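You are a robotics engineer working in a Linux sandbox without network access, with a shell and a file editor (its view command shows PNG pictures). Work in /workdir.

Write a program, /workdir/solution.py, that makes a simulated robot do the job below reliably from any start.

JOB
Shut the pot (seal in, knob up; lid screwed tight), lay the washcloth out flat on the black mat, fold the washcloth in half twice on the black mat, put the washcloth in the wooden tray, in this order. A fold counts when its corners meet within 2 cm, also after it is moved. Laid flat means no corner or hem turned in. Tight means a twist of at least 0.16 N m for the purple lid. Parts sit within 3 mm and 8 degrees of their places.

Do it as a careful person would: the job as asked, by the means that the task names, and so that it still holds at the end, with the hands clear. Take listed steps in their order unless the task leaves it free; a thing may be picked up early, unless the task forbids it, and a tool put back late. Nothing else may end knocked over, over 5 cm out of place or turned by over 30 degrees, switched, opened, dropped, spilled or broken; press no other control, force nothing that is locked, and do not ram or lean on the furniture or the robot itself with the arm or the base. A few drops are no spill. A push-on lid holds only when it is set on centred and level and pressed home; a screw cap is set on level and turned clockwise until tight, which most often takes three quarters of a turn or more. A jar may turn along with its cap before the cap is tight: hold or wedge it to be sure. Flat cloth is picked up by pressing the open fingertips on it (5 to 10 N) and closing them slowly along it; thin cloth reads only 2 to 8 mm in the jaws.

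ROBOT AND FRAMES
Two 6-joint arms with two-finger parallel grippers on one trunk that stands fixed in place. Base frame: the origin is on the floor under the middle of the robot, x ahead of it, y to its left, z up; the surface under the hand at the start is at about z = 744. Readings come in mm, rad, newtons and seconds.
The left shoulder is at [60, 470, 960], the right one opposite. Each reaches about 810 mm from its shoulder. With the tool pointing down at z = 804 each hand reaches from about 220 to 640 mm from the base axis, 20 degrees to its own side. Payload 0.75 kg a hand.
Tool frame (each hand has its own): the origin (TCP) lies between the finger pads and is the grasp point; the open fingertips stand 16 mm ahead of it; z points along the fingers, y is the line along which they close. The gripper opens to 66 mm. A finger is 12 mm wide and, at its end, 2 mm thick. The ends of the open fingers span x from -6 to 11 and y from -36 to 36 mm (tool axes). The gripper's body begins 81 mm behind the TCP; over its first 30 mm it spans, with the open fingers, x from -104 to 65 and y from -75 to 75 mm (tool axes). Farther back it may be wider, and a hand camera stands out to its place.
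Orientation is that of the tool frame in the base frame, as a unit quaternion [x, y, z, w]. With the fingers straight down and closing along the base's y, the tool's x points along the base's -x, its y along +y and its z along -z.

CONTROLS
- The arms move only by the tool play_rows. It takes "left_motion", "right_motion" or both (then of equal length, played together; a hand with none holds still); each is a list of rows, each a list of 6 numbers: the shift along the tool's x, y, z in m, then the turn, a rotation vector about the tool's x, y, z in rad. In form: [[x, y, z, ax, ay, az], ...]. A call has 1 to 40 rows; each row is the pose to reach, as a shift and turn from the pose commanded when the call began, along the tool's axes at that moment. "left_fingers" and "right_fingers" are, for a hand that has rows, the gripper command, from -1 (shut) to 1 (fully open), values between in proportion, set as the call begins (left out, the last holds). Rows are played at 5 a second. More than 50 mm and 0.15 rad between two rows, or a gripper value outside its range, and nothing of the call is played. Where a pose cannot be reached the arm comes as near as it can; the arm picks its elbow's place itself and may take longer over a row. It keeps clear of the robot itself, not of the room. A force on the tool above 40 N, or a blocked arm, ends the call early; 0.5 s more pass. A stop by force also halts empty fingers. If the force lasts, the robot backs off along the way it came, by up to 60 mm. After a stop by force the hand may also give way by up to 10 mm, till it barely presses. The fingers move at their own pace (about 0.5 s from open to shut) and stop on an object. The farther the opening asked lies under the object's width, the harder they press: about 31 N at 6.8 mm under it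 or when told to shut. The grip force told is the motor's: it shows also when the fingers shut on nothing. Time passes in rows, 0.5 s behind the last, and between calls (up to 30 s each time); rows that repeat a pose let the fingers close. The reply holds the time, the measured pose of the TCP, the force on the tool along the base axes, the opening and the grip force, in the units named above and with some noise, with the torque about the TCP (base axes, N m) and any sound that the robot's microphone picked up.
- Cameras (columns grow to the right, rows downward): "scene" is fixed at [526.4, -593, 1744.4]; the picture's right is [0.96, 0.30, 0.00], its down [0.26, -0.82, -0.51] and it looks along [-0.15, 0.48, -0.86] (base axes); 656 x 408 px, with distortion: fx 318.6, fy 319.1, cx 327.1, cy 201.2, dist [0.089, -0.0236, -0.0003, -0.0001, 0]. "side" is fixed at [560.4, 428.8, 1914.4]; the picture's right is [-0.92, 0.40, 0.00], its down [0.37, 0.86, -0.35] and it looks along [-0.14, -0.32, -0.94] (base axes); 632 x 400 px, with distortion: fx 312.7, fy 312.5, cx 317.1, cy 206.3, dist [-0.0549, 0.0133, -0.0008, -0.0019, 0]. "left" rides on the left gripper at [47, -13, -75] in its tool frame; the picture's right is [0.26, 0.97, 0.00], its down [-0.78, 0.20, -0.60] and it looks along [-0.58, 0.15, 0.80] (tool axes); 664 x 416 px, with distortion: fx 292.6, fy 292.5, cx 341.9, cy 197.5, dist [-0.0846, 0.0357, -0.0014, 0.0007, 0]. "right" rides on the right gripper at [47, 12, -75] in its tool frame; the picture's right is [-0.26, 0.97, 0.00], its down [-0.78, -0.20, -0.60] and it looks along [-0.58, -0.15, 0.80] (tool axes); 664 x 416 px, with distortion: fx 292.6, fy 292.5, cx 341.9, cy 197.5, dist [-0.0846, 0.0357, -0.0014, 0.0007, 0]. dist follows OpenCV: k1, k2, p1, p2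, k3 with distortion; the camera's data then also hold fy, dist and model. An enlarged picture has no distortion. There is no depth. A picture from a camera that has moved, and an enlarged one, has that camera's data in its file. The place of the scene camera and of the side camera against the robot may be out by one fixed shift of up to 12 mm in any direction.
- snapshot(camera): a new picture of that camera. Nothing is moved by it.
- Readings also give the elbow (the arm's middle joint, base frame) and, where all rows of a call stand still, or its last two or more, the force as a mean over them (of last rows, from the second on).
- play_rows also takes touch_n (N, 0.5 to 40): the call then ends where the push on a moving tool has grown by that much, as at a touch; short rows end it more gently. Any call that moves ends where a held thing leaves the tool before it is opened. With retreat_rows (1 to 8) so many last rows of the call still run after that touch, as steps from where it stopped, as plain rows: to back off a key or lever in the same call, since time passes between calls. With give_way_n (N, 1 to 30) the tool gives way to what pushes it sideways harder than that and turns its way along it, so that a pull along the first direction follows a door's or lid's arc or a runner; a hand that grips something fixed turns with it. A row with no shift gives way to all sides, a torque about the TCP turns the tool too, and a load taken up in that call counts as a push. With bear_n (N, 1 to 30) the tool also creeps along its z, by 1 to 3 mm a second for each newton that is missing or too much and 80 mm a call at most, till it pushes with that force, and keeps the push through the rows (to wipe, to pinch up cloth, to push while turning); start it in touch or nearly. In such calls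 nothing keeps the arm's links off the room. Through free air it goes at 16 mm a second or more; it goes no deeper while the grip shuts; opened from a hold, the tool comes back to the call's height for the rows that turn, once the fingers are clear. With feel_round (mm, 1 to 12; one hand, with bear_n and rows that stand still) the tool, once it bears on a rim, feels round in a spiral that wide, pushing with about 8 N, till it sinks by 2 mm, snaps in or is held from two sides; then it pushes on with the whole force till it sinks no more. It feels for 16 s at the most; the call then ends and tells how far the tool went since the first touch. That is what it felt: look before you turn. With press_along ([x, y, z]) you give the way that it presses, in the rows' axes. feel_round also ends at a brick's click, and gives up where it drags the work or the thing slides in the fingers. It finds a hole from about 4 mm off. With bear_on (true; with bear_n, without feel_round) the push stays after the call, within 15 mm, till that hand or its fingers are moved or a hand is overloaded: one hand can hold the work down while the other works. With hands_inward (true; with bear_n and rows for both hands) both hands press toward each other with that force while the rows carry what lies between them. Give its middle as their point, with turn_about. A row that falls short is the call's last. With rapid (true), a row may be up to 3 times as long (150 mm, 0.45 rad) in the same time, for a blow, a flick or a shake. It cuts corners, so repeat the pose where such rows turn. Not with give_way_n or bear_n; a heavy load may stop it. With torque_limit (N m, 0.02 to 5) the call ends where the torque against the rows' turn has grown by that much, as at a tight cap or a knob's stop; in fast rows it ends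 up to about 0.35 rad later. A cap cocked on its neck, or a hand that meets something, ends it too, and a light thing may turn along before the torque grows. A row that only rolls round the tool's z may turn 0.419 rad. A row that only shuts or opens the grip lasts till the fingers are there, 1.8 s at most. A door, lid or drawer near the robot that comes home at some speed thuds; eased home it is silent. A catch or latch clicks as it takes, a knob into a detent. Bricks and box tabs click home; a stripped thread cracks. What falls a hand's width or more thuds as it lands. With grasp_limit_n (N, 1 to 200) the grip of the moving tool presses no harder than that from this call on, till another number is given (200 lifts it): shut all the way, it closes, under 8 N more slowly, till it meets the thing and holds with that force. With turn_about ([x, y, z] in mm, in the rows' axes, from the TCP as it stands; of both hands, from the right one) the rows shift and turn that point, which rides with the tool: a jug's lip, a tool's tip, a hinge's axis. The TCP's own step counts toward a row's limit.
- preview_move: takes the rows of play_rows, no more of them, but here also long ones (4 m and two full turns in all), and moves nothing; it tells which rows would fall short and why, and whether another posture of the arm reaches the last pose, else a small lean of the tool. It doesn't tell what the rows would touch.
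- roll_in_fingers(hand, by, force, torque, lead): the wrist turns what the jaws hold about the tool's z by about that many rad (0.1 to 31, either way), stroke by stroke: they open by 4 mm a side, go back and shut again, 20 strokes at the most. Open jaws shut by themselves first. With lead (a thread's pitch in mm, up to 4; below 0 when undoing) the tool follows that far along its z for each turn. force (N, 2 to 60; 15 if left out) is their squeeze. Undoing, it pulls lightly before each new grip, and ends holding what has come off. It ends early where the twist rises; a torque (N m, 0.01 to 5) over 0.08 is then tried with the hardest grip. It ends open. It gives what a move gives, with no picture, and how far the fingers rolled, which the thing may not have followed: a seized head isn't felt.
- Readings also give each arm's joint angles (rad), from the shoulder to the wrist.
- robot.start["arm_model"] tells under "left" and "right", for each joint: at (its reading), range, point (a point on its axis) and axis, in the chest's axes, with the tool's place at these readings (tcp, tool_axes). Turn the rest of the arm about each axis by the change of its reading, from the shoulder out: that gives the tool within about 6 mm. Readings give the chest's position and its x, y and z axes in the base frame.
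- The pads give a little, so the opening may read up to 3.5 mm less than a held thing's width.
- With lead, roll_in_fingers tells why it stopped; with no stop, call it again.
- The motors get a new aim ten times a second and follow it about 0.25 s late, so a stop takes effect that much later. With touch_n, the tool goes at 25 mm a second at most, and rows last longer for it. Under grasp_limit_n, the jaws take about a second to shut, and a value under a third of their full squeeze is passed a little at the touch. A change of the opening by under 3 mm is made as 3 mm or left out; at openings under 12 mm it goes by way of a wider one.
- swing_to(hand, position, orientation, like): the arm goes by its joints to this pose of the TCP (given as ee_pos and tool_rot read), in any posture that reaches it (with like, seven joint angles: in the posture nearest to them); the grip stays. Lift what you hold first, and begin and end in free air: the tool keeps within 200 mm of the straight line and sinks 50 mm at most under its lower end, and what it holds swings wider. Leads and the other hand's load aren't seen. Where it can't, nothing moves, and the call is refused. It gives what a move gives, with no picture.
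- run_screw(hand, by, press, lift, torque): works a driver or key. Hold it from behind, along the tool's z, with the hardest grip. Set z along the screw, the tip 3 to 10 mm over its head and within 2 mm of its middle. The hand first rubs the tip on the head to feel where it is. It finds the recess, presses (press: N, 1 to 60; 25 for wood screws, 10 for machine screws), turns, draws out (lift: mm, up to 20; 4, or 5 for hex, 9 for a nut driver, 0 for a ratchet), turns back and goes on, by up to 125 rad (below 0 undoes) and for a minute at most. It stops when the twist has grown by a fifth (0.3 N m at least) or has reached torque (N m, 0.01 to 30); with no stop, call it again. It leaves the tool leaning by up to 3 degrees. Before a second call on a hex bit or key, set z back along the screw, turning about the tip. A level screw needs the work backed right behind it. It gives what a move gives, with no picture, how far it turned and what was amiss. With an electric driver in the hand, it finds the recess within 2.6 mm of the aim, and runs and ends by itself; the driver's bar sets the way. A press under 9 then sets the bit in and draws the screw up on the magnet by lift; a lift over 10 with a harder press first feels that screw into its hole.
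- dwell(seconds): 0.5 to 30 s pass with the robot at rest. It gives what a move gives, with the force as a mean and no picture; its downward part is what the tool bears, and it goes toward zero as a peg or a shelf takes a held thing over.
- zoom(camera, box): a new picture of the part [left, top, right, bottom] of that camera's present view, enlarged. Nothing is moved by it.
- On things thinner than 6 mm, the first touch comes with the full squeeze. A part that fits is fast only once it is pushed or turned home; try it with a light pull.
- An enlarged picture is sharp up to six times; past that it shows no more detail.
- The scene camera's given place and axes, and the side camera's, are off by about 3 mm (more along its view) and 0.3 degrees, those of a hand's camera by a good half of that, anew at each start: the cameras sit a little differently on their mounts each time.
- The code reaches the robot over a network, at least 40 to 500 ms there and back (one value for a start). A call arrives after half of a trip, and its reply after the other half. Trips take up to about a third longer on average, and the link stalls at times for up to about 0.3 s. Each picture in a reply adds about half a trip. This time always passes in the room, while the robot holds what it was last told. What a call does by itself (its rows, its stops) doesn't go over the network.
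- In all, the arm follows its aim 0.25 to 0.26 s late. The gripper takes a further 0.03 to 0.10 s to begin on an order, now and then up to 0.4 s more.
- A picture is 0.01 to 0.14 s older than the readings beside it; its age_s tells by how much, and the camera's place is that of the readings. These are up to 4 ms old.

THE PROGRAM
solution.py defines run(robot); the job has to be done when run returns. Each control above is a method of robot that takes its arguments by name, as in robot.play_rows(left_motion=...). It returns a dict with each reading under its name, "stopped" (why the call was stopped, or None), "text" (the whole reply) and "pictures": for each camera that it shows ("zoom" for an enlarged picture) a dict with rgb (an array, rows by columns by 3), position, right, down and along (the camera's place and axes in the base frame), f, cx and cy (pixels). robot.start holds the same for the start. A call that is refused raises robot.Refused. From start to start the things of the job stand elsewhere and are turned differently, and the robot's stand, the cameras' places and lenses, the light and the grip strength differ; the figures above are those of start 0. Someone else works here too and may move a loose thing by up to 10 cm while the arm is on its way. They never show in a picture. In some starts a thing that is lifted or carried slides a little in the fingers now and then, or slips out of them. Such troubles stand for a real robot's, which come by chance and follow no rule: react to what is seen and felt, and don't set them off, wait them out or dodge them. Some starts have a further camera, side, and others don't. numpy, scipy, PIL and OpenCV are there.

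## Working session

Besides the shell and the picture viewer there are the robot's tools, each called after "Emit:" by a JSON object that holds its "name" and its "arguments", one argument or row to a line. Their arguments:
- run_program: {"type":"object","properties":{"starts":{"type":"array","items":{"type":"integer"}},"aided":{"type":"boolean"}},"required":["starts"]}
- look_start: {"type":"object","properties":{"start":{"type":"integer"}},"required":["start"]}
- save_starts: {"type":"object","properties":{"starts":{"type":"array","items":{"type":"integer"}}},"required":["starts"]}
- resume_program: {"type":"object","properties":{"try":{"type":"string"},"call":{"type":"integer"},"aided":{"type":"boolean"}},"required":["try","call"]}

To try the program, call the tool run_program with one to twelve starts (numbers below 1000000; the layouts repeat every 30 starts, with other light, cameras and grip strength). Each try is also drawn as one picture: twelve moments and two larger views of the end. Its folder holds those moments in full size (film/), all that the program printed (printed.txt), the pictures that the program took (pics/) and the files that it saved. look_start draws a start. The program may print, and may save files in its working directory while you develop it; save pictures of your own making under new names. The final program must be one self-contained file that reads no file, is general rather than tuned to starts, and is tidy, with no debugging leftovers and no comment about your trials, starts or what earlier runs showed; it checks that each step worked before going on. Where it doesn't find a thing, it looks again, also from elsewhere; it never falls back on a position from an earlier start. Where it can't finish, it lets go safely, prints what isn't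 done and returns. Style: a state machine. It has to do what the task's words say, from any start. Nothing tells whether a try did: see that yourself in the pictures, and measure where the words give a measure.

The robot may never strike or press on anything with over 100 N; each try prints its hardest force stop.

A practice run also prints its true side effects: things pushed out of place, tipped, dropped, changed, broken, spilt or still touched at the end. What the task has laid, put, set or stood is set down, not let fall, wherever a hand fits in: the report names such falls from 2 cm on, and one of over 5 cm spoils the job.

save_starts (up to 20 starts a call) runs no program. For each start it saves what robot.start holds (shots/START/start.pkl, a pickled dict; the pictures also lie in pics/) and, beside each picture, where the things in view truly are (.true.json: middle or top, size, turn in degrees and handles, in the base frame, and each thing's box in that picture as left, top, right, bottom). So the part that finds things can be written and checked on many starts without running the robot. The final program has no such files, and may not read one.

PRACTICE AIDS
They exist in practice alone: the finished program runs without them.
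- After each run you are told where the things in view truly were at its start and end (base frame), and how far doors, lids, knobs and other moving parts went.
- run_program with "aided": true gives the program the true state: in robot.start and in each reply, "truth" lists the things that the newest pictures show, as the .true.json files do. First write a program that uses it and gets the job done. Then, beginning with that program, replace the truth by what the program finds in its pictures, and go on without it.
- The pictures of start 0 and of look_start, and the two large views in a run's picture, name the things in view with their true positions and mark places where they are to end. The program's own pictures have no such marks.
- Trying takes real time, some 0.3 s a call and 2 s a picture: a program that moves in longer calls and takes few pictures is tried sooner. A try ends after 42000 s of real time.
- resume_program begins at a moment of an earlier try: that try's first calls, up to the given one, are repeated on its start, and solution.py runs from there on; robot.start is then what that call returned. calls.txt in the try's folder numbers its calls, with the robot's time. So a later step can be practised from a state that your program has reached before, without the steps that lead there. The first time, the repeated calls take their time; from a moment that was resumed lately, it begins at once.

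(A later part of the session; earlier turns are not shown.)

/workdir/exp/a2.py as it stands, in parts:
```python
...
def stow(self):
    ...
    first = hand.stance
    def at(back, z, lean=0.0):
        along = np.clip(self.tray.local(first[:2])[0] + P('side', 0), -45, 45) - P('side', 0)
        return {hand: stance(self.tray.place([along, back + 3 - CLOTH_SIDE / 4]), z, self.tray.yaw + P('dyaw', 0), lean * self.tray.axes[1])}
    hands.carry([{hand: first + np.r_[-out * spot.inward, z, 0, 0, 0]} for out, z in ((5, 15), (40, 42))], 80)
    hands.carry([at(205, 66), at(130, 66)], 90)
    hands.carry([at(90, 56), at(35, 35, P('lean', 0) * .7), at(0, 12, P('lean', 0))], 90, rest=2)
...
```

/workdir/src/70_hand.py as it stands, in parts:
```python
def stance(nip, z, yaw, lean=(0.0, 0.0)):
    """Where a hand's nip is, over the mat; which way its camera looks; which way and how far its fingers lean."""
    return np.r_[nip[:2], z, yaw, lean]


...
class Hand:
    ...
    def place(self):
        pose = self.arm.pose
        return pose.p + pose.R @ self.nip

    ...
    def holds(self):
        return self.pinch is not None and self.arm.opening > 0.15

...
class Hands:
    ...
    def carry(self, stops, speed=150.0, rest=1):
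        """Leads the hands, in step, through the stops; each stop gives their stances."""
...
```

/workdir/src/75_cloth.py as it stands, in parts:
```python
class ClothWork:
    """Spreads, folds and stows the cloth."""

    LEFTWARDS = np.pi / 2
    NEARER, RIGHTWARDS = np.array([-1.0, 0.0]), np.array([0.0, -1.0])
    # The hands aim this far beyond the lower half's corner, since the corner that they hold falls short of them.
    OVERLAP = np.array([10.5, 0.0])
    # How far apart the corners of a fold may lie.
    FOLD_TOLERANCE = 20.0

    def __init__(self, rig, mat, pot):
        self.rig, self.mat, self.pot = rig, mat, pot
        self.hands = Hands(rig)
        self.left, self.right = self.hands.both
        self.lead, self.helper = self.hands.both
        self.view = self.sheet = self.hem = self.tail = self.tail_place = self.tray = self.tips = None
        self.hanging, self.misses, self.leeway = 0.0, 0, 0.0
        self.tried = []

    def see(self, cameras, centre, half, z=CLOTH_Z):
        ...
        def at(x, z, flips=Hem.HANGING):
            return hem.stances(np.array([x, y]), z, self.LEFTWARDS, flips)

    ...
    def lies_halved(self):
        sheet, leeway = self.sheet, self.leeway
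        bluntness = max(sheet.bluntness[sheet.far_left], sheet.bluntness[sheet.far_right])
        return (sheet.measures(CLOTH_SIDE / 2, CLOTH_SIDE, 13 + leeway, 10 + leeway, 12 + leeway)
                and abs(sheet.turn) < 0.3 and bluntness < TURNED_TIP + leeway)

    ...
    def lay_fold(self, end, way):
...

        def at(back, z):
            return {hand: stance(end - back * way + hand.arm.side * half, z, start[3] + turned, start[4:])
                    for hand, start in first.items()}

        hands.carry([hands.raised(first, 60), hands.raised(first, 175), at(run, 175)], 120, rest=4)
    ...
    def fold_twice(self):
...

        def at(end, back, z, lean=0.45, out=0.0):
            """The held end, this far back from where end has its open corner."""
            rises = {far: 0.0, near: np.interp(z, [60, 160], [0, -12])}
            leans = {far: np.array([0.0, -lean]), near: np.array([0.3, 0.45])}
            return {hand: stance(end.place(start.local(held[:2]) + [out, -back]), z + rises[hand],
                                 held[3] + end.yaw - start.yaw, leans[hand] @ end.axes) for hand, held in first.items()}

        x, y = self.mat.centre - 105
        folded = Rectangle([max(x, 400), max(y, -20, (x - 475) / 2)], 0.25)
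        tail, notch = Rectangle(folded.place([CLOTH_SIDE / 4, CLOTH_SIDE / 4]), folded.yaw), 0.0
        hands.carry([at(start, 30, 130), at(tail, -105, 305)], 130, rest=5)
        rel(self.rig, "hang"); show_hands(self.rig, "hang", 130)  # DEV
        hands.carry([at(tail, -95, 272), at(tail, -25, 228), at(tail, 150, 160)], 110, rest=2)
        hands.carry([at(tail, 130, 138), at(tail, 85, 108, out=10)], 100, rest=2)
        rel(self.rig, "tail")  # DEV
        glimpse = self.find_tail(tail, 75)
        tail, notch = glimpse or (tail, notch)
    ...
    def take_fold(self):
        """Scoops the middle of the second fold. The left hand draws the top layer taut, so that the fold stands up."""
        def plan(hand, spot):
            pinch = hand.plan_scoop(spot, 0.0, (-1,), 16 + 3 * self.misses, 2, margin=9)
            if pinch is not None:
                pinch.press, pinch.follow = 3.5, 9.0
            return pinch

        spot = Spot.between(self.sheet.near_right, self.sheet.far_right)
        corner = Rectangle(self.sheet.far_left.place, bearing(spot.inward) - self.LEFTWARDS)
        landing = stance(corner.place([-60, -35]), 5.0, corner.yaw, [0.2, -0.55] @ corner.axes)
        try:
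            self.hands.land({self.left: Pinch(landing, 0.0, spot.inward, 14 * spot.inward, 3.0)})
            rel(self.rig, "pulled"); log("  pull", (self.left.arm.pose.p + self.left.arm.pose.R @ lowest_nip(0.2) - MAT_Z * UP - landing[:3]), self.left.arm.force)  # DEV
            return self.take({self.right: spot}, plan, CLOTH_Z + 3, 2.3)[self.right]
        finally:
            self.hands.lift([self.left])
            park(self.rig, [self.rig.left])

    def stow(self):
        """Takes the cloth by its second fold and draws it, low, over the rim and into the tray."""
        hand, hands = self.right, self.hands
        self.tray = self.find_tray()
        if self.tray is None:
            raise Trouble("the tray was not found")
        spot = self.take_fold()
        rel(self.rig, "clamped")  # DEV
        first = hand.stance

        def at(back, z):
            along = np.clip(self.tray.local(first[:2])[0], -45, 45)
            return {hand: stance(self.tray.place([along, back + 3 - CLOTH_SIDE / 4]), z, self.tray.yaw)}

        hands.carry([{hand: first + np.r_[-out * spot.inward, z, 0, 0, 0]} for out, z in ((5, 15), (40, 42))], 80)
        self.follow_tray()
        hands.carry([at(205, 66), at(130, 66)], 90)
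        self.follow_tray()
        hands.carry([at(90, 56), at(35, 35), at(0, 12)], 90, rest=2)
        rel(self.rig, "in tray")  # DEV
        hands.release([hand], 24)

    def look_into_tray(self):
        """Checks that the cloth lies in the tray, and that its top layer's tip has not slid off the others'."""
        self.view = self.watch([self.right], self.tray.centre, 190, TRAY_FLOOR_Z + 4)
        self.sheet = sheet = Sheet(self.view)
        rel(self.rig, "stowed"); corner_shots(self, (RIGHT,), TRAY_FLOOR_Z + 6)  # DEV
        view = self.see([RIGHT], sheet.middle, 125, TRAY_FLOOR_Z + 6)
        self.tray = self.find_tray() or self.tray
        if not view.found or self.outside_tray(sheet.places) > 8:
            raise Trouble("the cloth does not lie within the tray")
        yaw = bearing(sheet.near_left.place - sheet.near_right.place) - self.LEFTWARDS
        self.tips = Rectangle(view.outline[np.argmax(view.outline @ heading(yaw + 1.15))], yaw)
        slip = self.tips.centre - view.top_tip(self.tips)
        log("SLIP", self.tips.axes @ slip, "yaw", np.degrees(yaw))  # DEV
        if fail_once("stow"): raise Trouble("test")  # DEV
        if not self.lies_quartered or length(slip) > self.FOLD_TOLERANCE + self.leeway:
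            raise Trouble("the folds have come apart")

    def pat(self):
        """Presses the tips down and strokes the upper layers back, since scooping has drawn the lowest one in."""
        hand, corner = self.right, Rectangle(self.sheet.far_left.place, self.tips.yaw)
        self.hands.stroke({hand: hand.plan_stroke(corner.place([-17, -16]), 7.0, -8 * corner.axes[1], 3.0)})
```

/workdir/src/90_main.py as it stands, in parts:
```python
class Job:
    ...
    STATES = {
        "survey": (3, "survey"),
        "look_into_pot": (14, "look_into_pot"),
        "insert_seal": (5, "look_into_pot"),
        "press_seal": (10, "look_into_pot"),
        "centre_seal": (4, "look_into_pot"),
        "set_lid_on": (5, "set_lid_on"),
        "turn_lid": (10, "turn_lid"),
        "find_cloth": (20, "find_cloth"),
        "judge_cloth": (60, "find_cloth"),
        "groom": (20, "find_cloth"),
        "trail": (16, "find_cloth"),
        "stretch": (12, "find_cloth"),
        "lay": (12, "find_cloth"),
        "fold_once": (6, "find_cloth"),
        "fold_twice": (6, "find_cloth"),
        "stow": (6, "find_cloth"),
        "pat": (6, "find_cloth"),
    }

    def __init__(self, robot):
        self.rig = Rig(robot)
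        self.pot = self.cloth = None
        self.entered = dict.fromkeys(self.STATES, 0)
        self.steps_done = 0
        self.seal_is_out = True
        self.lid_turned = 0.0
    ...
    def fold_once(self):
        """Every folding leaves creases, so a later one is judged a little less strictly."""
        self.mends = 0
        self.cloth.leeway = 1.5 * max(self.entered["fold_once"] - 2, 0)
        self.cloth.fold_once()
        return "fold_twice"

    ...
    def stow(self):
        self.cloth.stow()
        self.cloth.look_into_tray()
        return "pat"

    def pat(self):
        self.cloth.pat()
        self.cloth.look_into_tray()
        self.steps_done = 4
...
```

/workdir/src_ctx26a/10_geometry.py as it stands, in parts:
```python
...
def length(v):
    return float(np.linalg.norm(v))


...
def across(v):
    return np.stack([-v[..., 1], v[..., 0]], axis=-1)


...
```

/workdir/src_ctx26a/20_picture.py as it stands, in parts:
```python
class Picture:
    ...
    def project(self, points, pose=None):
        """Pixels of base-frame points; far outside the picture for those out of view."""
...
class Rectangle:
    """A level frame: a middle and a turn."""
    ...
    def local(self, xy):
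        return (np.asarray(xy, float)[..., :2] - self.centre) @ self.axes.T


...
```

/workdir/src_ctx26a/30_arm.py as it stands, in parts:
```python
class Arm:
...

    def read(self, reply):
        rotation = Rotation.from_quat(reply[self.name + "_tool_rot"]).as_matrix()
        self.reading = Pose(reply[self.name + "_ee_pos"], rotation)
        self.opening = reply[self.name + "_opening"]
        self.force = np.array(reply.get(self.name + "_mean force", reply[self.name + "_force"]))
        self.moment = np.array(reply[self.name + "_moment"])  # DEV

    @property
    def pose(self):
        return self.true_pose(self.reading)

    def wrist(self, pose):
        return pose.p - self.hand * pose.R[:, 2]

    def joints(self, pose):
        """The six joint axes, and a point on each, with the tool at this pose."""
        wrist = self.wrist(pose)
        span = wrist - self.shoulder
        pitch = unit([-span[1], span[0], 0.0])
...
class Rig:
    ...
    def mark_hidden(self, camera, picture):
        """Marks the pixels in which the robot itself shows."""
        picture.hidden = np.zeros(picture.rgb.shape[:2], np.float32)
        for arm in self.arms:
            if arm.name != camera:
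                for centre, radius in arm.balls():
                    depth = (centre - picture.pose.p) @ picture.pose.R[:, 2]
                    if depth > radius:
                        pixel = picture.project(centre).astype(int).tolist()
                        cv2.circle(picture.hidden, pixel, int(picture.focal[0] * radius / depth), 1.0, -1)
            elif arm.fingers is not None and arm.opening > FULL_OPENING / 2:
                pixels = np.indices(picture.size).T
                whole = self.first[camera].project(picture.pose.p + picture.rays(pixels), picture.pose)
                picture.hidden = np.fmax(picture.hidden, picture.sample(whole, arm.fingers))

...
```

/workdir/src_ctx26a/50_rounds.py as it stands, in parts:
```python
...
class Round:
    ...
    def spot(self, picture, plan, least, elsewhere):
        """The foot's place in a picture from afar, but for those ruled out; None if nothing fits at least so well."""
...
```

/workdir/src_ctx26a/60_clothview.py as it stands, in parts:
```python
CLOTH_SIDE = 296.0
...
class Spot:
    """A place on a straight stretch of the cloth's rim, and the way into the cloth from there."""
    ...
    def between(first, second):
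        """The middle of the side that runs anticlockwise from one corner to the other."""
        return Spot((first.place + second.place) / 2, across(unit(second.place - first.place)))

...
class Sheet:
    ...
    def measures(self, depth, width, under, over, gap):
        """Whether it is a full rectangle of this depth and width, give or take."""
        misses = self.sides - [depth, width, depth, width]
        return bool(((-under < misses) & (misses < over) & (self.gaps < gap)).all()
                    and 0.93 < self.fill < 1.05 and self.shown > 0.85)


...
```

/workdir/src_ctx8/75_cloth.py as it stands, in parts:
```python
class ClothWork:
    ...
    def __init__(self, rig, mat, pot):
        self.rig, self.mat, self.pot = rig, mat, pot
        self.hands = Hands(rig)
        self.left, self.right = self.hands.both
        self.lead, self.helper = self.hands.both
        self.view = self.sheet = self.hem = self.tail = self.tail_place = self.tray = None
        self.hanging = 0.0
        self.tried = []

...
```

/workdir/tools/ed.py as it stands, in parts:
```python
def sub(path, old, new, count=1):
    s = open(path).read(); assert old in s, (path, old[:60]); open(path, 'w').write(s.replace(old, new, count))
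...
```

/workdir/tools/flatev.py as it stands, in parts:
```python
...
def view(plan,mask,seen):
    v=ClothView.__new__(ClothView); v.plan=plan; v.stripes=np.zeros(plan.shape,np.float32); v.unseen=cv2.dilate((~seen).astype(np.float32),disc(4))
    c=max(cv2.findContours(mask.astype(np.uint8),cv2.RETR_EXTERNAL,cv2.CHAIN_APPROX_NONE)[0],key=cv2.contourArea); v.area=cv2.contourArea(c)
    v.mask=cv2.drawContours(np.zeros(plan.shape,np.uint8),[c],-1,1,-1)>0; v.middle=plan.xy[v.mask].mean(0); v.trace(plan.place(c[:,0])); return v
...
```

```bash
cd /workdir && for r in 235 236 237 238 239 240 241 242; do for d in runs/${r}_*; do echo $d; grep -E "VAR|REL|shut right|sheet" $d/log.txt | cut -c1-200; done; done
```

```text
runs/235_start175
[208 362s] VAR 0 {'side': 40}
[214 372s] REL pulled BR [482,84,1] TR-BR [-3,5,0] BL [483,105,6] TL-BL [-2,1,-5] BL-BR [1,21,5] ALL 22.0 xy 22.0
[221 384s]   shut right 2.7 moved [10.1 18.3  6.9] roll 7.48 [-1.3 -5.   9.5]
[225 389s] REL clamped BR [482,84,1] TR-BR [-3,4,1] BL [482,107,3] TL-BL [-1,0,-2] BL-BR [0,23,2] ALL 23.1 xy 23.0
[231 401s] REL in tray BR [587,-341,3] TR-BR [0,0,1] BL [591,-325,8] TL-BL [-1,0,-5] BL-BR [4,16,5] ALL 17.2 xy 16.5
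[237 409s] sheet [ 528.3 -412.2] sides [153.6 144.6 143.7 143.9] fill 0.995 gaps [1.2 6.6 5.  3. ] share 0.243 blunt [13. 13. 19. 15.] turn 8.35
[238 409s] REL stowed BR [587,-341,3] TR-BR [0,0,2] BL [592,-325,8] TL-BL [-2,0,-5] BL-BR [5,16,5] ALL 17.5 xy 16.8
[250 427s] sheet [ 525.  -418.5] sides [152.9 144.8 145.7 142.5] fill 0.991 gaps [0.9 6.8 4.5 3.4] share 0.242 blunt [10. 13. 15. 13.] turn 6.81
[251 427s] REL stowed BR [585,-349,3] TR-BR [0,0,1] BL [590,-334,8] TL-BL [-1,1,-5] BL-BR [5,15,5] ALL 16.6 xy 16.5
runs/236_start191
[243 474s] VAR 1 {'side': 40}
[249 485s] REL pulled BR [461,75,1] TR-BR [-12,12,0] BL [450,90,4] TL-BL [1,-5,-2] BL-BR [-11,15,3] ALL 18.8 xy 18.6
[256 498s]   shut right 4.7 moved [ 4.9 12.5  1.1] roll 6.4 [-3.8 -9.5  8.5]
[260 504s] REL clamped BR [461,75,1] TR-BR [-12,13,0] BL [449,92,4] TL-BL [2,-6,-2] BL-BR [-12,17,3] ALL 21.0 xy 20.8
[266 516s] REL in tray BR [524,-294,3] TR-BR [-10,9,0] BL [515,-282,7] TL-BL [0,-2,-2] BL-BR [-9,12,4] ALL 15.5 xy 15.0
[272 523s] sheet [ 470.4 -372.4] sides [147.2 138.8 145.  146.4] fill 1.000 gaps [4.8 2.3 1.7 3.2] share 0.238 blunt [15. 10. 15. 12.] turn 17.14
[273 523s] REL stowed BR [524,-294,3] TR-BR [-11,9,0] BL [515,-283,7] TL-BL [-1,-1,-2] BL-BR [-9,11,4] ALL 14.8 xy 14.2
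[285 543s] sheet [ 466.9 -382.1] sides [145.5 141.7 145.  145.9] fill 1.003 gaps [4.4 1.5 2.4 2.8] share 0.239 blunt [13. 11. 13. 12.] turn 15.7
[286 543s] REL stowed BR [522,-305,3] TR-BR [-10,9,0] BL [514,-294,7] TL-BL [-1,-1,-2] BL-BR [-8,11,4] ALL 14.2 xy 13.6
runs/237_start175
[208 362s] VAR 0 {'side': 25, 'lean': 0.6}
[214 372s] REL pulled BR [482,84,1] TR-BR [-3,5,0] BL [484,104,5] TL-BL [-2,2,-4] BL-BR [2,20,4] ALL 22.0 xy 22.0
[221 384s]   shut right 2.1 moved [ 8.3 15.   4.6] roll 7.14 [-2.6 -6.1  8.8]
[225 389s] REL clamped BR [482,84,1] TR-BR [-2,3,1] BL [486,103,3] TL-BL [-4,4,-2] BL-BR [4,19,2] ALL 23.0 xy 23.0
[234 407s] sheet [ 499.4 -406.9] sides [150.4 150.3 137.5 144.8] fill 1.033 gaps [5.5 9.4 2.5 0.3] share 0.250 blunt [13. 13. 13. 13.] turn 6.58
[235 407s] REL stowed BR [559,-342,3] TR-BR [-1,2,1] BL [571,-336,4] TL-BL [-6,15,-1] BL-BR [12,6,1] ALL 21.8 xy 21.8
runs/238_start191
[243 474s] VAR 1 {'side': 25, 'lean': 0.6}
[249 485s] REL pulled BR [461,75,1] TR-BR [-10,10,0] BL [451,91,5] TL-BL [2,-8,-3] BL-BR [-10,16,4] ALL 19.3 xy 18.9
[256 498s]   shut right 4.8 moved [ 5.4 11.9  1.3] roll 6.41 [-4.  -9.8  8.4]
[260 504s] REL clamped BR [461,75,1] TR-BR [-11,10,0] BL [451,91,3] TL-BL [2,-7,-1] BL-BR [-10,16,2] ALL 19.0 xy 18.9
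[269 521s] sheet [ 453.5 -377.3] sides [146.8 143.3 146.6 141.6] fill 1.002 gaps [3.9 1.5 3.2 1.4] share 0.239 blunt [13. 12. 12. 13.] turn 9.79
[270 521s] REL stowed BR [513,-300,3] TR-BR [-7,6,1] BL [510,-295,7] TL-BL [-2,1,-2] BL-BR [-3,5,4] ALL 9.3 xy 9.2
runs/239_start175
[208 362s] VAR 2 {'side': 40, 'pull': 10, 'lean': 0.6}
[214 372s] REL pulled BR [482,84,1] TR-BR [-3,5,0] BL [485,102,5] TL-BL [-1,1,-4] BL-BR [3,18,4] ALL 19.1 xy 19.1
[221 384s]   shut right 3.6 moved [12.1 15.6  5.6] roll 7.56 [ 0.2 -4.1  7.7]
[225 389s] REL clamped BR [482,84,1] TR-BR [-3,5,0] BL [484,104,4] TL-BL [-2,0,-3] BL-BR [2,20,3] ALL 20.3 xy 20.1
[234 407s] sheet [ 499.2 -413.1] sides [155.9 139.7 141.6 139.4] fill 1.003 gaps [2.8 7.6 4.  0.8] share 0.237 blunt [11. 25. 10. 12.] turn 3.25
[235 407s] REL stowed BR [564,-340,3] TR-BR [-2,3,1] BL [571,-335,9] TL-BL [-3,1,-5] BL-BR [7,5,6] ALL 10.5 xy 9.2
runs/240_start191
[243 474s] VAR 3 {'side': 40, 'pull': 10, 'lean': 0.6}
[249 485s] REL pulled BR [461,75,1] TR-BR [-10,9,0] BL [453,86,6] TL-BL [0,-3,-3] BL-BR [-8,11,5] ALL 14.5 xy 13.6
[256 498s]   shut right 5.0 moved [ 4.  11.6  0.6] roll 6.36 [ -5.3 -11.2  10.2]
[260 503s] REL clamped BR [461,75,1] TR-BR [-10,9,0] BL [451,89,4] TL-BL [2,-6,-2] BL-BR [-10,14,3] ALL 17.5 xy 17.2
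[269 520s] sheet [ 450.  -376.1] sides [146.1 143.3 146.8 142.8] fill 0.999 gaps [3.9 2.2 2.5 2. ] share 0.239 blunt [15. 11. 11. 15.] turn 12.19
[270 520s] REL stowed BR [508,-298,3] TR-BR [-9,8,0] BL [503,-291,7] TL-BL [-2,1,-2] BL-BR [-5,7,4] ALL 12.0 xy 12.0
runs/241_start175
[208 362s] VAR 4 {'side': 55}
[214 372s] REL pulled BR [482,84,1] TR-BR [-4,6,0] BL [483,105,5] TL-BL [-1,1,-4] BL-BR [1,21,4] ALL 22.0 xy 22.0
[221 384s]   shut right 3.9 moved [ 3.7 16.2  5. ] roll 7.21 [ -6.7 -11.2  15. ]
[225 389s] REL clamped BR [482,84,1] TR-BR [-4,6,0] BL [480,107,3] TL-BL [-1,2,-2] BL-BR [-2,23,2] ALL 25.2 xy 25.2
[234 406s] sheet [ 486.9 -406.5] sides [147.7 152.3 144.7 155.7] fill 0.988 gaps [2.6 2.3 2.9 3.2] share 0.254 blunt [12. 10. 11. 13.] turn 12.52
[235 406s] REL stowed BR [543,-338,3] TR-BR [-5,5,0] BL [540,-308,5] TL-BL [0,0,-2] BL-BR [-3,30,2] ALL 30.2 xy 30.1
runs/242_start191
[243 474s] VAR 5 {'side': 55}
[249 485s] REL pulled BR [461,75,1] TR-BR [-12,12,0] BL [451,90,5] TL-BL [1,-4,-3] BL-BR [-10,15,4] ALL 18.5 xy 18.0
[256 498s]   shut right 4.5 moved [ 6.7 12.2  0.7] roll 6.73 [-3.5 -9.9  8.9]
[260 504s] REL clamped BR [461,75,1] TR-BR [-12,13,0] BL [450,92,4] TL-BL [2,-4,-2] BL-BR [-11,17,3] ALL 20.5 xy 20.2
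[269 521s] sheet [ 441.9 -370.3] sides [148.5 139.1 142.5 146.4] fill 0.999 gaps [6.2 2.  3.2 2.6] share 0.237 blunt [15. 11. 13. 13.] turn 21.3
[270 521s] REL stowed BR [489,-287,3] TR-BR [-11,8,0] BL [478,-277,8] TL-BL [1,-1,-3] BL-BR [-11,10,5] ALL 15.7 xy 14.9
```

```bash
cd /workdir && cp -r src src_ctx27a && PYTHONPATH=tools python3 - <<'EOF'
from ed import *
sub(C,"self.tail_place = self.tray = self.tips = None","self.tail_place = self.tray = None")
sub(C,'''    FOLD_TOLERANCE = 20.0
''','''    FOLD_TOLERANCE = 20.0
    # The folded cloth is taken this far from the middle of its second fold, where the first one ties its layers.
    TOWARDS_SPINE = 35.0
''')
sub(C,'''"""Scoops the middle of the second fold. The left hand draws the top layer taut, so that the fold stands up."""''','''"""Scoops the second fold. The left hand draws the top layer taut, so that the fold stands up."""''')
sub(C,'''        spot = Spot.between(self.sheet.near_right, self.sheet.far_right)
        corner =''','''        spot = Spot.between(self.sheet.near_right, self.sheet.far_right)
        spot.place = spot.place + self.TOWARDS_SPINE * across(spot.inward)
        corner =''')
sub(C,"spot.inward, 14 * spot.inward, 3.0)})","spot.inward, 10 * spot.inward, 3.0)})")
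sub(C,'''        """Takes the cloth by its second fold and draws it, low, over the rim and into the tray."""''','''        """Takes the cloth by its second fold and draws it, low, over the rim and into the tray.

        At the end the hand leans back, which rolls the layers even again."""''')
sub(C,'''        def at(back, z):
            along = np.clip(self.tray.local(first[:2])[0], -45, 45)
            return {hand: stance(self.tray.place([along, back + 3 - CLOTH_SIDE / 4]), z, self.tray.yaw)}
''','''        def at(back, z, lean=0.0):
            tray = self.tray
            along = np.clip(tray.local(first[:2])[0] + self.TOWARDS_SPINE, -45, 45) - self.TOWARDS_SPINE
            return {hand: stance(tray.place([along, back + 7 - CLOTH_SIDE / 4]), z, tray.yaw, lean * tray.axes[1])}
''')
sub(C,"hands.carry([at(90, 56), at(35, 35), at(0, 12)], 90, rest=2)","hands.carry([at(90, 56), at(35, 35, 0.4), at(0, 12, 0.58)], 90, rest=2)")
s=open(C).read()
i=s.index("\n    def pat(self):")
s=s[:i]+"\n\n"
s=s.replace("self.tips = Rectangle(view.outline","tips = Rectangle(view.outline").replace("self.tips","tips")
open(C,'w').write(s)
sub(M,'''        self.cloth.stow()
        self.cloth.look_into_tray()
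        return "pat"

    def pat(self):
        self.cloth.pat()
''','''        self.cloth.stow()
        return "look_into_tray"

    def look_into_tray(self):
''')
EOF
tail -25 src/75_cloth.py; cat tools/f1.py | head -30; python3 tools/f1.py 224 234 | cut -c1-200
```

```text
        self.follow_tray()
        hands.carry([at(205, 66), at(130, 66)], 90)
        self.follow_tray()
        hands.carry([at(90, 56), at(35, 35, 0.4), at(0, 12, 0.58)], 90, rest=2)
        rel(self.rig, "in tray")  # DEV
        hands.release([hand], 24)

    def look_into_tray(self):
        """Checks that the cloth lies in the tray, and that its top layer's tip has not slid off the others'."""
        self.view = self.watch([self.right], self.tray.centre, 190, TRAY_FLOOR_Z + 4)
        self.sheet = sheet = Sheet(self.view)
        rel(self.rig, "stowed"); corner_shots(self, (RIGHT,), TRAY_FLOOR_Z + 6)  # DEV
        view = self.see([RIGHT], sheet.middle, 125, TRAY_FLOOR_Z + 6)
        self.tray = self.find_tray() or self.tray
        if not view.found or self.outside_tray(sheet.places) > 8:
            raise Trouble("the cloth does not lie within the tray")
        yaw = bearing(sheet.near_left.place - sheet.near_right.place) - self.LEFTWARDS
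        tips = Rectangle(view.outline[np.argmax(view.outline @ heading(yaw + 1.15))], yaw)
        slip = tips.centre - view.top_tip(tips)
        log("SLIP", tips.axes @ slip, "yaw", np.degrees(yaw))  # DEV
        if fail_once("stow"): raise Trouble("test")  # DEV
        if not self.lies_quartered or length(slip) > self.FOLD_TOLERANCE + self.leeway:
            raise Trouble("the folds have come apart")


import glob,re,sys,numpy as np
num=lambda s: np.array([float(x) for x in s.split()])
F=lambda v:','.join('%3.0f'%x for x in v)
def parse(l): return {k:np.array(eval(x),float) for k,x in re.findall(r' (BR|BL|TR-BR|TL-BL|BL-BR) (\[[^]]*\])',l)}
out=[]
for r in sys.argv[1:]:
  for f in sorted(glob.glob('runs/%s_*/log.txt'%r)):
    L=open(f).read().split('\n'); S=[]
    for i,l in enumerate(L):
        m=re.search(r'\[(\d+) .*sheet .* sides \[(.*?)\] fill ([\d.]+) gaps \[(.*?)\] share ([\d.]+) blunt \[(.*?)\]',l)
        if m: S.append(m)
        if 'STATE fold_once' in l: n=l.split()[-1]
        if 'REL fold1' in l:
            v=parse(l); m,p=S[-1],S[-2]; e=max(np.linalg.norm(v['TR-BR'][:2]),np.linalg.norm(v['TL-BL'][:2]))
            nxt=next((x for x in L[i+1:] if 'TROUBLE' in x or 'END' in x or 'HALT' in x),'')
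            out.append((e,' '.join((f[5:-8].replace('start',''),m.group(1).rjust(4),'#'+n,'flat',p.group(5),F(num(p.group(2))-296),'b%2.0f'%num(p.group(6)).max(),'| sides',F(num(m.group(2))-[148,296,148,296]),m.group(3),'gap',F(num(m.group(4))[[0,3]]),'bl',F(num(m.group(6))[[0,3]]),'| L',F(v['TL-BL']),'R',F(v['TR-BR']),' '.join(nxt.split()[3:4]+nxt.split()[-1:])))))
for _,l in sorted(out): print(l)
224_153  213 #1 flat 0.974   4, -2, -7, -5 b13 | sides  -2,  3, -4, -2 0.992 gap   2,  1 bl  15, 12 | L  -1,  0, -1 R  -3,  0, -2 steps 4
224_157  478 #2 flat 0.957  -6,  0, -2, -9 b20 | sides  -3,  2, -5, -3 1.007 gap   3,  2 bl  13, 15 | L  -1,  0, -1 R  -3,  0,  0 fold_twice meet
234_175  155 #1 flat 0.967  -4, -8, -3, -8 b14 | sides  -2, -4, -2, -5 0.996 gap   0,  2 bl  15, 12 | L  -1,  3, -2 R   0, -2, -8 pat apart
224_159  234 #1 flat 0.974  -2, -3, -2, -8 b13 | sides  -3, -9, -1, -5 1.011 gap   4,  1 bl  19, 13 | L  -3,  2, -5 R  -1, -3, -1 fold_twice meet
234_165  111 #1 flat 0.960  -6, -5, -2, -7 b15 | sides  -3, -1, -4,  9 0.997 gap   4,  6 bl  10, 19 | L  -3, -1,-10 R  -3, -2,  0 steps 4
234_167  105 #1 flat 0.980  -2, -0, -7, -9 b13 | sides  -5, -3, -8,  1 1.003 gap   2,  3 bl  12, 17 | L  -2, -2, -1 R  -3, -2, -4 steps 4
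234_168  563 #2 flat 0.996  -1, -1, -1,  1 b18 | sides  -3, -2, -0,  4 0.995 gap   5,  6 bl  17, 17 | L  -2,  3, -9 R  -2, -1,-12 steps 4
234_173  624 #4 flat 0.992  -6, -3, -5,  4 b17 | sides  -5, -2, -6,  6 0.999 gap   4,  2 bl  15, 13 | L  -3, -1, -7 R  -2, -3, -1 fold_twice stopped
224_163  204 #1 flat 0.996   2,  2,  3, -7 b14 | sides  -0, -1, -2,  2 1.013 gap   2,  3 bl  17, 17 | L  -4,  1, -2 R  -1, -2, -5 steps 4
224_157  739 #3 flat 0.962 -13, -1, -6, -9 b17 | sides  -4, -4, -4, -2 1.002 gap   2,  5 bl  17, 11 | L  -1,  4,-11 R  -3, -3,-19 steps 4
234_169  269 #1 flat 0.977  -5,  4, -3, -5 b17 | sides  -4, -3, -5,  4 1.002 gap   3,  6 bl  14, 14 | L  -1,  2, -6 R  -3, -3, -1 fold_twice meet
224_154  296 #1 flat 0.982   2, -1, -6,  2 b16 | sides  -3,  4, -1,  4 0.995 gap   3,  3 bl  17, 15 | L  -3,  1, -4 R  -4,  2, -2 fold_twice meet
224_155  567 #2 flat 0.985  -4, -3, -1, -3 b15 | sides   0,  4, -6,  2 1.002 gap   2,  5 bl  17, 22 | L  -3, -2, -1 R  -5,  0, -2 steps 4
224_157  198 #1 flat 0.985  -1, -3,  0, -7 b15 | sides  -4, -2,  0,  2 0.988 gap   4,  3 bl  18, 10 | L  -3,  4, -5 R   0,  5,  0 fold_twice neat
224_159  757 #2 flat 0.950  -1,-13,-11,-14 b21 | sides  -1,  1, -0, -8 0.994 gap   5,  3 bl  17,  9 | L  -3,  4,  0 R  -1,  4,  0 steps 4
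224_155  197 #1 flat 0.985   1, -2, -2, -3 b15 | sides  -5,  1, -6, -2 1.013 gap   1,  4 bl  11, 17 | L  -5,  1, -6 R  -2, -2, -3 fold_twice meet
234_166  131 #1 flat 1.002  -3,  4, -1, -5 b15 | sides  -4,  3, -6,  4 0.995 gap   1,  4 bl  14, 12 | L  -3, -2, -1 R  -5, -1, -7 steps 4
224_154  451 #2 flat 0.995  -1, -1, -5, -4 b15 | sides  -6,  2, -3, -0 1.014 gap   3,  4 bl  18, 15 | L  -5,  2, -1 R  -4,  2, -2 steps 4
224_156  256 #1 flat 0.986  -6,  0, -0, -2 b15 | sides  -8, -3, -4,  3 1.001 gap   1,  3 bl  12, 11 | L  -4, -3, -1 R  -5, -2, -8 steps 4
224_158  295 #2 flat 1.002   1, -1, -2,  3 b15 | sides  -8, -4,-12,  2 0.995 gap   3,  1 bl  18, 17 | L  -2,  2,  0 R  -5, -2, -3 steps 4
234_170  105 #1 flat 0.983  -3,  1,  1, -7 b15 | sides  -2, -4, -3,  3 0.996 gap   2,  1 bl  15, 13 | L  -5, -2, -2 R   3, -4,-13 steps 4
234_173  368 #2 flat 0.981  -6, -1, -0, -1 b15 | sides  -5, -0, -3,  2 0.993 gap   2,  1 bl  13, 11 | L  -5, -2, -3 R   2, -4,-13 fold_twice neat
234_173  559 #3 flat 0.995  -8, -4, -1,  0 b15 | sides -16, -4, -5,  3 1.029 gap   2,  3 bl  19, 17 | L  -3,  2,  0 R  -5,  2,  0 fold_once neat
234_191  190 #1 flat 0.979   0, -0, -4, -4 b17 | sides  -1, -4, -1,  2 0.983 gap   5,  2 bl  13, 14 | L  -5, -2,  0 R  -5, -1, -7 stow apart
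234_191  547 #3 flat 0.975  -8, -5, -0, -7 b13 | sides  -3, -6, -7,  5 1.015 gap   3,  6 bl  17, 15 | L   2,  2, -6 R  -5, -2, -8 steps 4
234_169  442 #2 flat 0.964  -5,  1, -2,-15 b15 | sides  -5, -7, -4,  4 0.998 gap   2,  4 bl  15, 10 | L   1, -1, -6 R   3, -5, -7 steps 4
234_171  105 #1 flat 0.992   2,  4, -2, -8 b18 | sides  -1, -2, -4,  4 1.001 gap   1,  5 bl  11, 13 | L  -4, -4, -5 R   0, -6,-14 steps 4
234_173  730 #5 flat 0.973   2, -4, -1,-17 b19 | sides  -7,  0, -9,  2 1.027 gap   0,  1 bl  14, 15 | L  -6,  0, -7 R  -1, -6,  0 fold_twice fold_twice
224_158  247 #1 flat 0.993  -2,  2, -3, -4 b17 | sides -10,  2,-14,  1 0.996 gap   1,  1 bl  15, 15 | L  -4, -2, -1 R  -6, -2, -3 fold_once neat
224_164  235 #1 flat 0.986   0,  1, -6, -4 b15 | sides  -3,  2, -4,  5 1.011 gap   5,  2 bl  16, 17 | L  -2,  6,  0 R  -2, -2, -1 steps 4
224_162  329 #1 flat 0.986  -3,-12,  1, -6 b15 | sides  -7,  2,  1,  4 1.000 gap   3,  5 bl  24, 16 | L  -5,  4,  0 R  -3,  0, -1 steps 4
224_160  196 #1 flat 0.982   2, -4, -0, -7 b13 | sides  -5, -1, -8,  4 1.003 gap   3,  6 bl  15, 15 | L  -6, -3, -1 R  -3, -3,-11 steps 4
234_174  149 #1 flat 0.983  -2,  7, -4,  3 b19 | sides  -4, -4, -2,  9 0.999 gap   2,  8 bl  17, 19 | L  -3, -6, -1 R  -5, -7, -2 steps 4
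234_173  172 #1 flat 0.964   4,-14, -8,  1 b15 | sides  -5,-14, -2,  7 0.994 gap   2,  2 bl  11, 13 | L  -3, -6,-11 R   1,-11,-13 fold_once neat
234_175  640 #3 flat 0.966  -5, -3, -6, -5 b20 | sides  -4, -5,-10, -4 1.023 gap   3,  2 bl  13,  9 | L   9,  9,-16 R   4, -8,-22 fold_twice stopped
234_191  417 #2 flat 0.951 -16, -2, -0, -3 b16 | sides  -4, -4, -6,  5 0.997 gap   9,  3 bl  17, 15 | L   4, 14,-17 R  -5,  1, -1 fold_twice meet
234_168  358 #1 flat 0.991  -2, -7, -4,  3 b19 | sides  -2,  4, -3,  0 1.005 gap   0,  4 bl  17, 12 | L  -5,-16, -2 R  -2,-10, -2 stow apart
234_175  477 #2 flat 0.975  -6,  1, -0, -5 b17 | sides  -7, -2, -3,  2 1.000 gap   6,  4 bl  21, 17 | L  11, 13,  6 R  -1,  0, -1 fold_twice meet
234_172  419 #2 flat 0.980  -5,  0, -3,  3 b15 | sides  -7,  1, -9,  7 0.987 gap   4, 10 bl  14, 15 | L  -1, -9, -3 R -20,-11,  0 fold_twice neat
234_172  683 #4 flat 0.965  -2,-20, -2,  1 b20 | sides  -6, -4, -6, -3 0.993 gap   4,  2 bl  17, 17 | L  -1, -1, -1 R -18, 23, -4 fold_twice neat
234_172  593 #3 flat 0.983 -10, -3,  1, -1 b20 | sides  -3, -0, -6,-14 1.079 gap   2,  6 bl  20, 12 | L -32, 12,  0 R  -4,  0,-20 fold_once neat
234_172  371 #1 flat 0.977  -3,  4,-20, -3 b19 | sides   4,  1,-18, -8 1.076 gap   3,  3 bl  39, 17 | L -30, 19, -8 R  -2, 14,  0 fold_once neat
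```

```bash
cd /workdir && grep -n "def balls" -A12 src/30_arm.py && PYTHONPATH=tools python3 - <<'EOF'
from ed import *
sub(C,'''        return (sheet.measures(CLOTH_SIDE / 2, CLOTH_SIDE, 13 + leeway, 10 + leeway, 12 + leeway)
''','''        gaps = np.array([12, 16, 16, 12])
        return (sheet.measures(CLOTH_SIDE / 2, CLOTH_SIDE, 18 + leeway, 10 + leeway, gaps + leeway)
''')
sub(C,'''    @property
    def lies_on_mat(self):
        return all(self.mat.holds(place, -3) for place in self.sheet.places)
''','''    @property
    def lies_on_mat(self):
        return all(self.mat.holds(place, -4) for place in self.sheet.places)
''')
sub(C,"x, y = self.mat.centre - 105\n","x, y = self.mat.centre - [99, 105]\n")
sub(A,'''                    depth = (centre - picture.pose.p) @ picture.pose.R[:, 2]
                    if depth > radius:
                        pixel = picture.project(centre).astype(int).tolist()
                        cv2.circle(picture.hidden, pixel, int(picture.focal[0] * radius / depth), 1.0, -1)
''','''                    sight = centre - picture.pose.p
                    depth = sight @ picture.pose.R[:, 2]
                    if depth > radius:
                        pixel = picture.project(centre).astype(int).tolist()
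                        size = picture.focal[0] * radius / depth * min(length(sight) / depth, 1.3)
                        cv2.circle(picture.hidden, pixel, int(size), 1.0, -1)
''')
sub(M,'''        "find_cloth": (20, "find_cloth"),
        "judge_cloth": (60, "find_cloth"),
        "groom": (20, "find_cloth"),
        "trail": (16, "find_cloth"),
        "stretch": (12, "find_cloth"),
        "lay": (12, "find_cloth"),
        "fold_once": (6, "find_cloth"),
        "fold_twice": (6, "find_cloth"),
        "stow": (6, "find_cloth"),
        "pat": (6, "find_cloth"),
''','''        "find_cloth": (40, "find_cloth"),
        "judge_cloth": (120, "find_cloth"),
        "groom": (50, "find_cloth"),
        "trail": (30, "find_cloth"),
        "stretch": (24, "find_cloth"),
        "lay": (24, "find_cloth"),
        "fold_once": (10, "find_cloth"),
        "fold_twice": (10, "find_cloth"),
        "stow": (10, "find_cloth"),
        "look_into_tray": (10, "find_cloth"),
''')
sub(M,'''self.cloth.leeway = 1.5 * max(self.entered["fold_once"] - 2, 0)''','''self.cloth.leeway = np.clip(self.entered["fold_once"] - 3, 0, 4)''')
EOF
grep -h "STATE" runs/234_start173/log.txt | awk '{printf "%s%s ",$4,$2}'
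```

```text
122:    def balls(self):
123-        """Centres and radii of balls that fill the arm as it stands."""
124-        pose = self.pose
125-        points = self.joints(pose)[1]
126-        chain = [(points[1], 70), (points[2], 65), (points[3], 60), (pose.p - 120 * pose.R[:, 2], 105),
127-                 (pose.p - 45 * pose.R[:, 2], 55), (pose.tip, 8 + self.opening / 2)]
128-        return [(a + (b - a) * t, r + (s - r) * t)
129-                for (a, r), (b, s) in zip(chain, chain[1:]) for t in np.linspace(0, 1, 8)]
130-
131-    def azimuth(self, point):
132-        return bearing(np.asarray(point)[:2] - self.shoulder[:2])
133-
134-    def roll(self, pose):
survey0s] find_cloth22s] judge_cloth28s] trail28s] find_cloth72s] judge_cloth81s] trail81s] find_cloth122s] judge_cloth130s] trail130s] stretch179s] lay222s] judge_cloth246s] groom246s] judge_cloth281s] fold_once281s] find_cloth315s] judge_cloth324s] lay334s] judge_cloth355s] lay365s] judge_cloth387s] trail387s] stretch424s] lay470s] find_cloth502s] judge_cloth511s] trail511s] stretch549s] lay600s] judge_cloth629s] groom629s] judge_cloth655s] fold_once655s] fold_twice688s] find_cloth756s] judge_cloth766s] trail766s] stretch803s] find_cloth848s] judge_cloth856s] trail856s] stretch894s] lay947s] judge_cloth976s] fold_once976s] find_cloth1008s] judge_cloth1018s] lay1028s] judge_cloth1050s] groom1050s] judge_cloth1086s] fold_once1086s] fold_twice1120s] find_cloth1153s] judge_cloth1162s] lay1173s] judge_cloth1195s] lay1206s] judge_cloth1227s] groom1227s] judge_cloth1256s] groom1256s] judge_cloth1275s] fold_once1275s] fold_twice1308s] 
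```

```bash
cd /workdir && ./build && python3 tools/lint.py; ./mk 'peek=1,checkpoints=1,keep=0,halt_time=1500'
```

```text
2323 solution.py
unused globals []
unused in Hand ['SCOOP_MARGIN']
attr never read: set()
default never overridden outline per_side
default never overridden shut rows
default never overridden __init__ draw
default never overridden __init__ press
default never overridden run state
undefined set() long []
```

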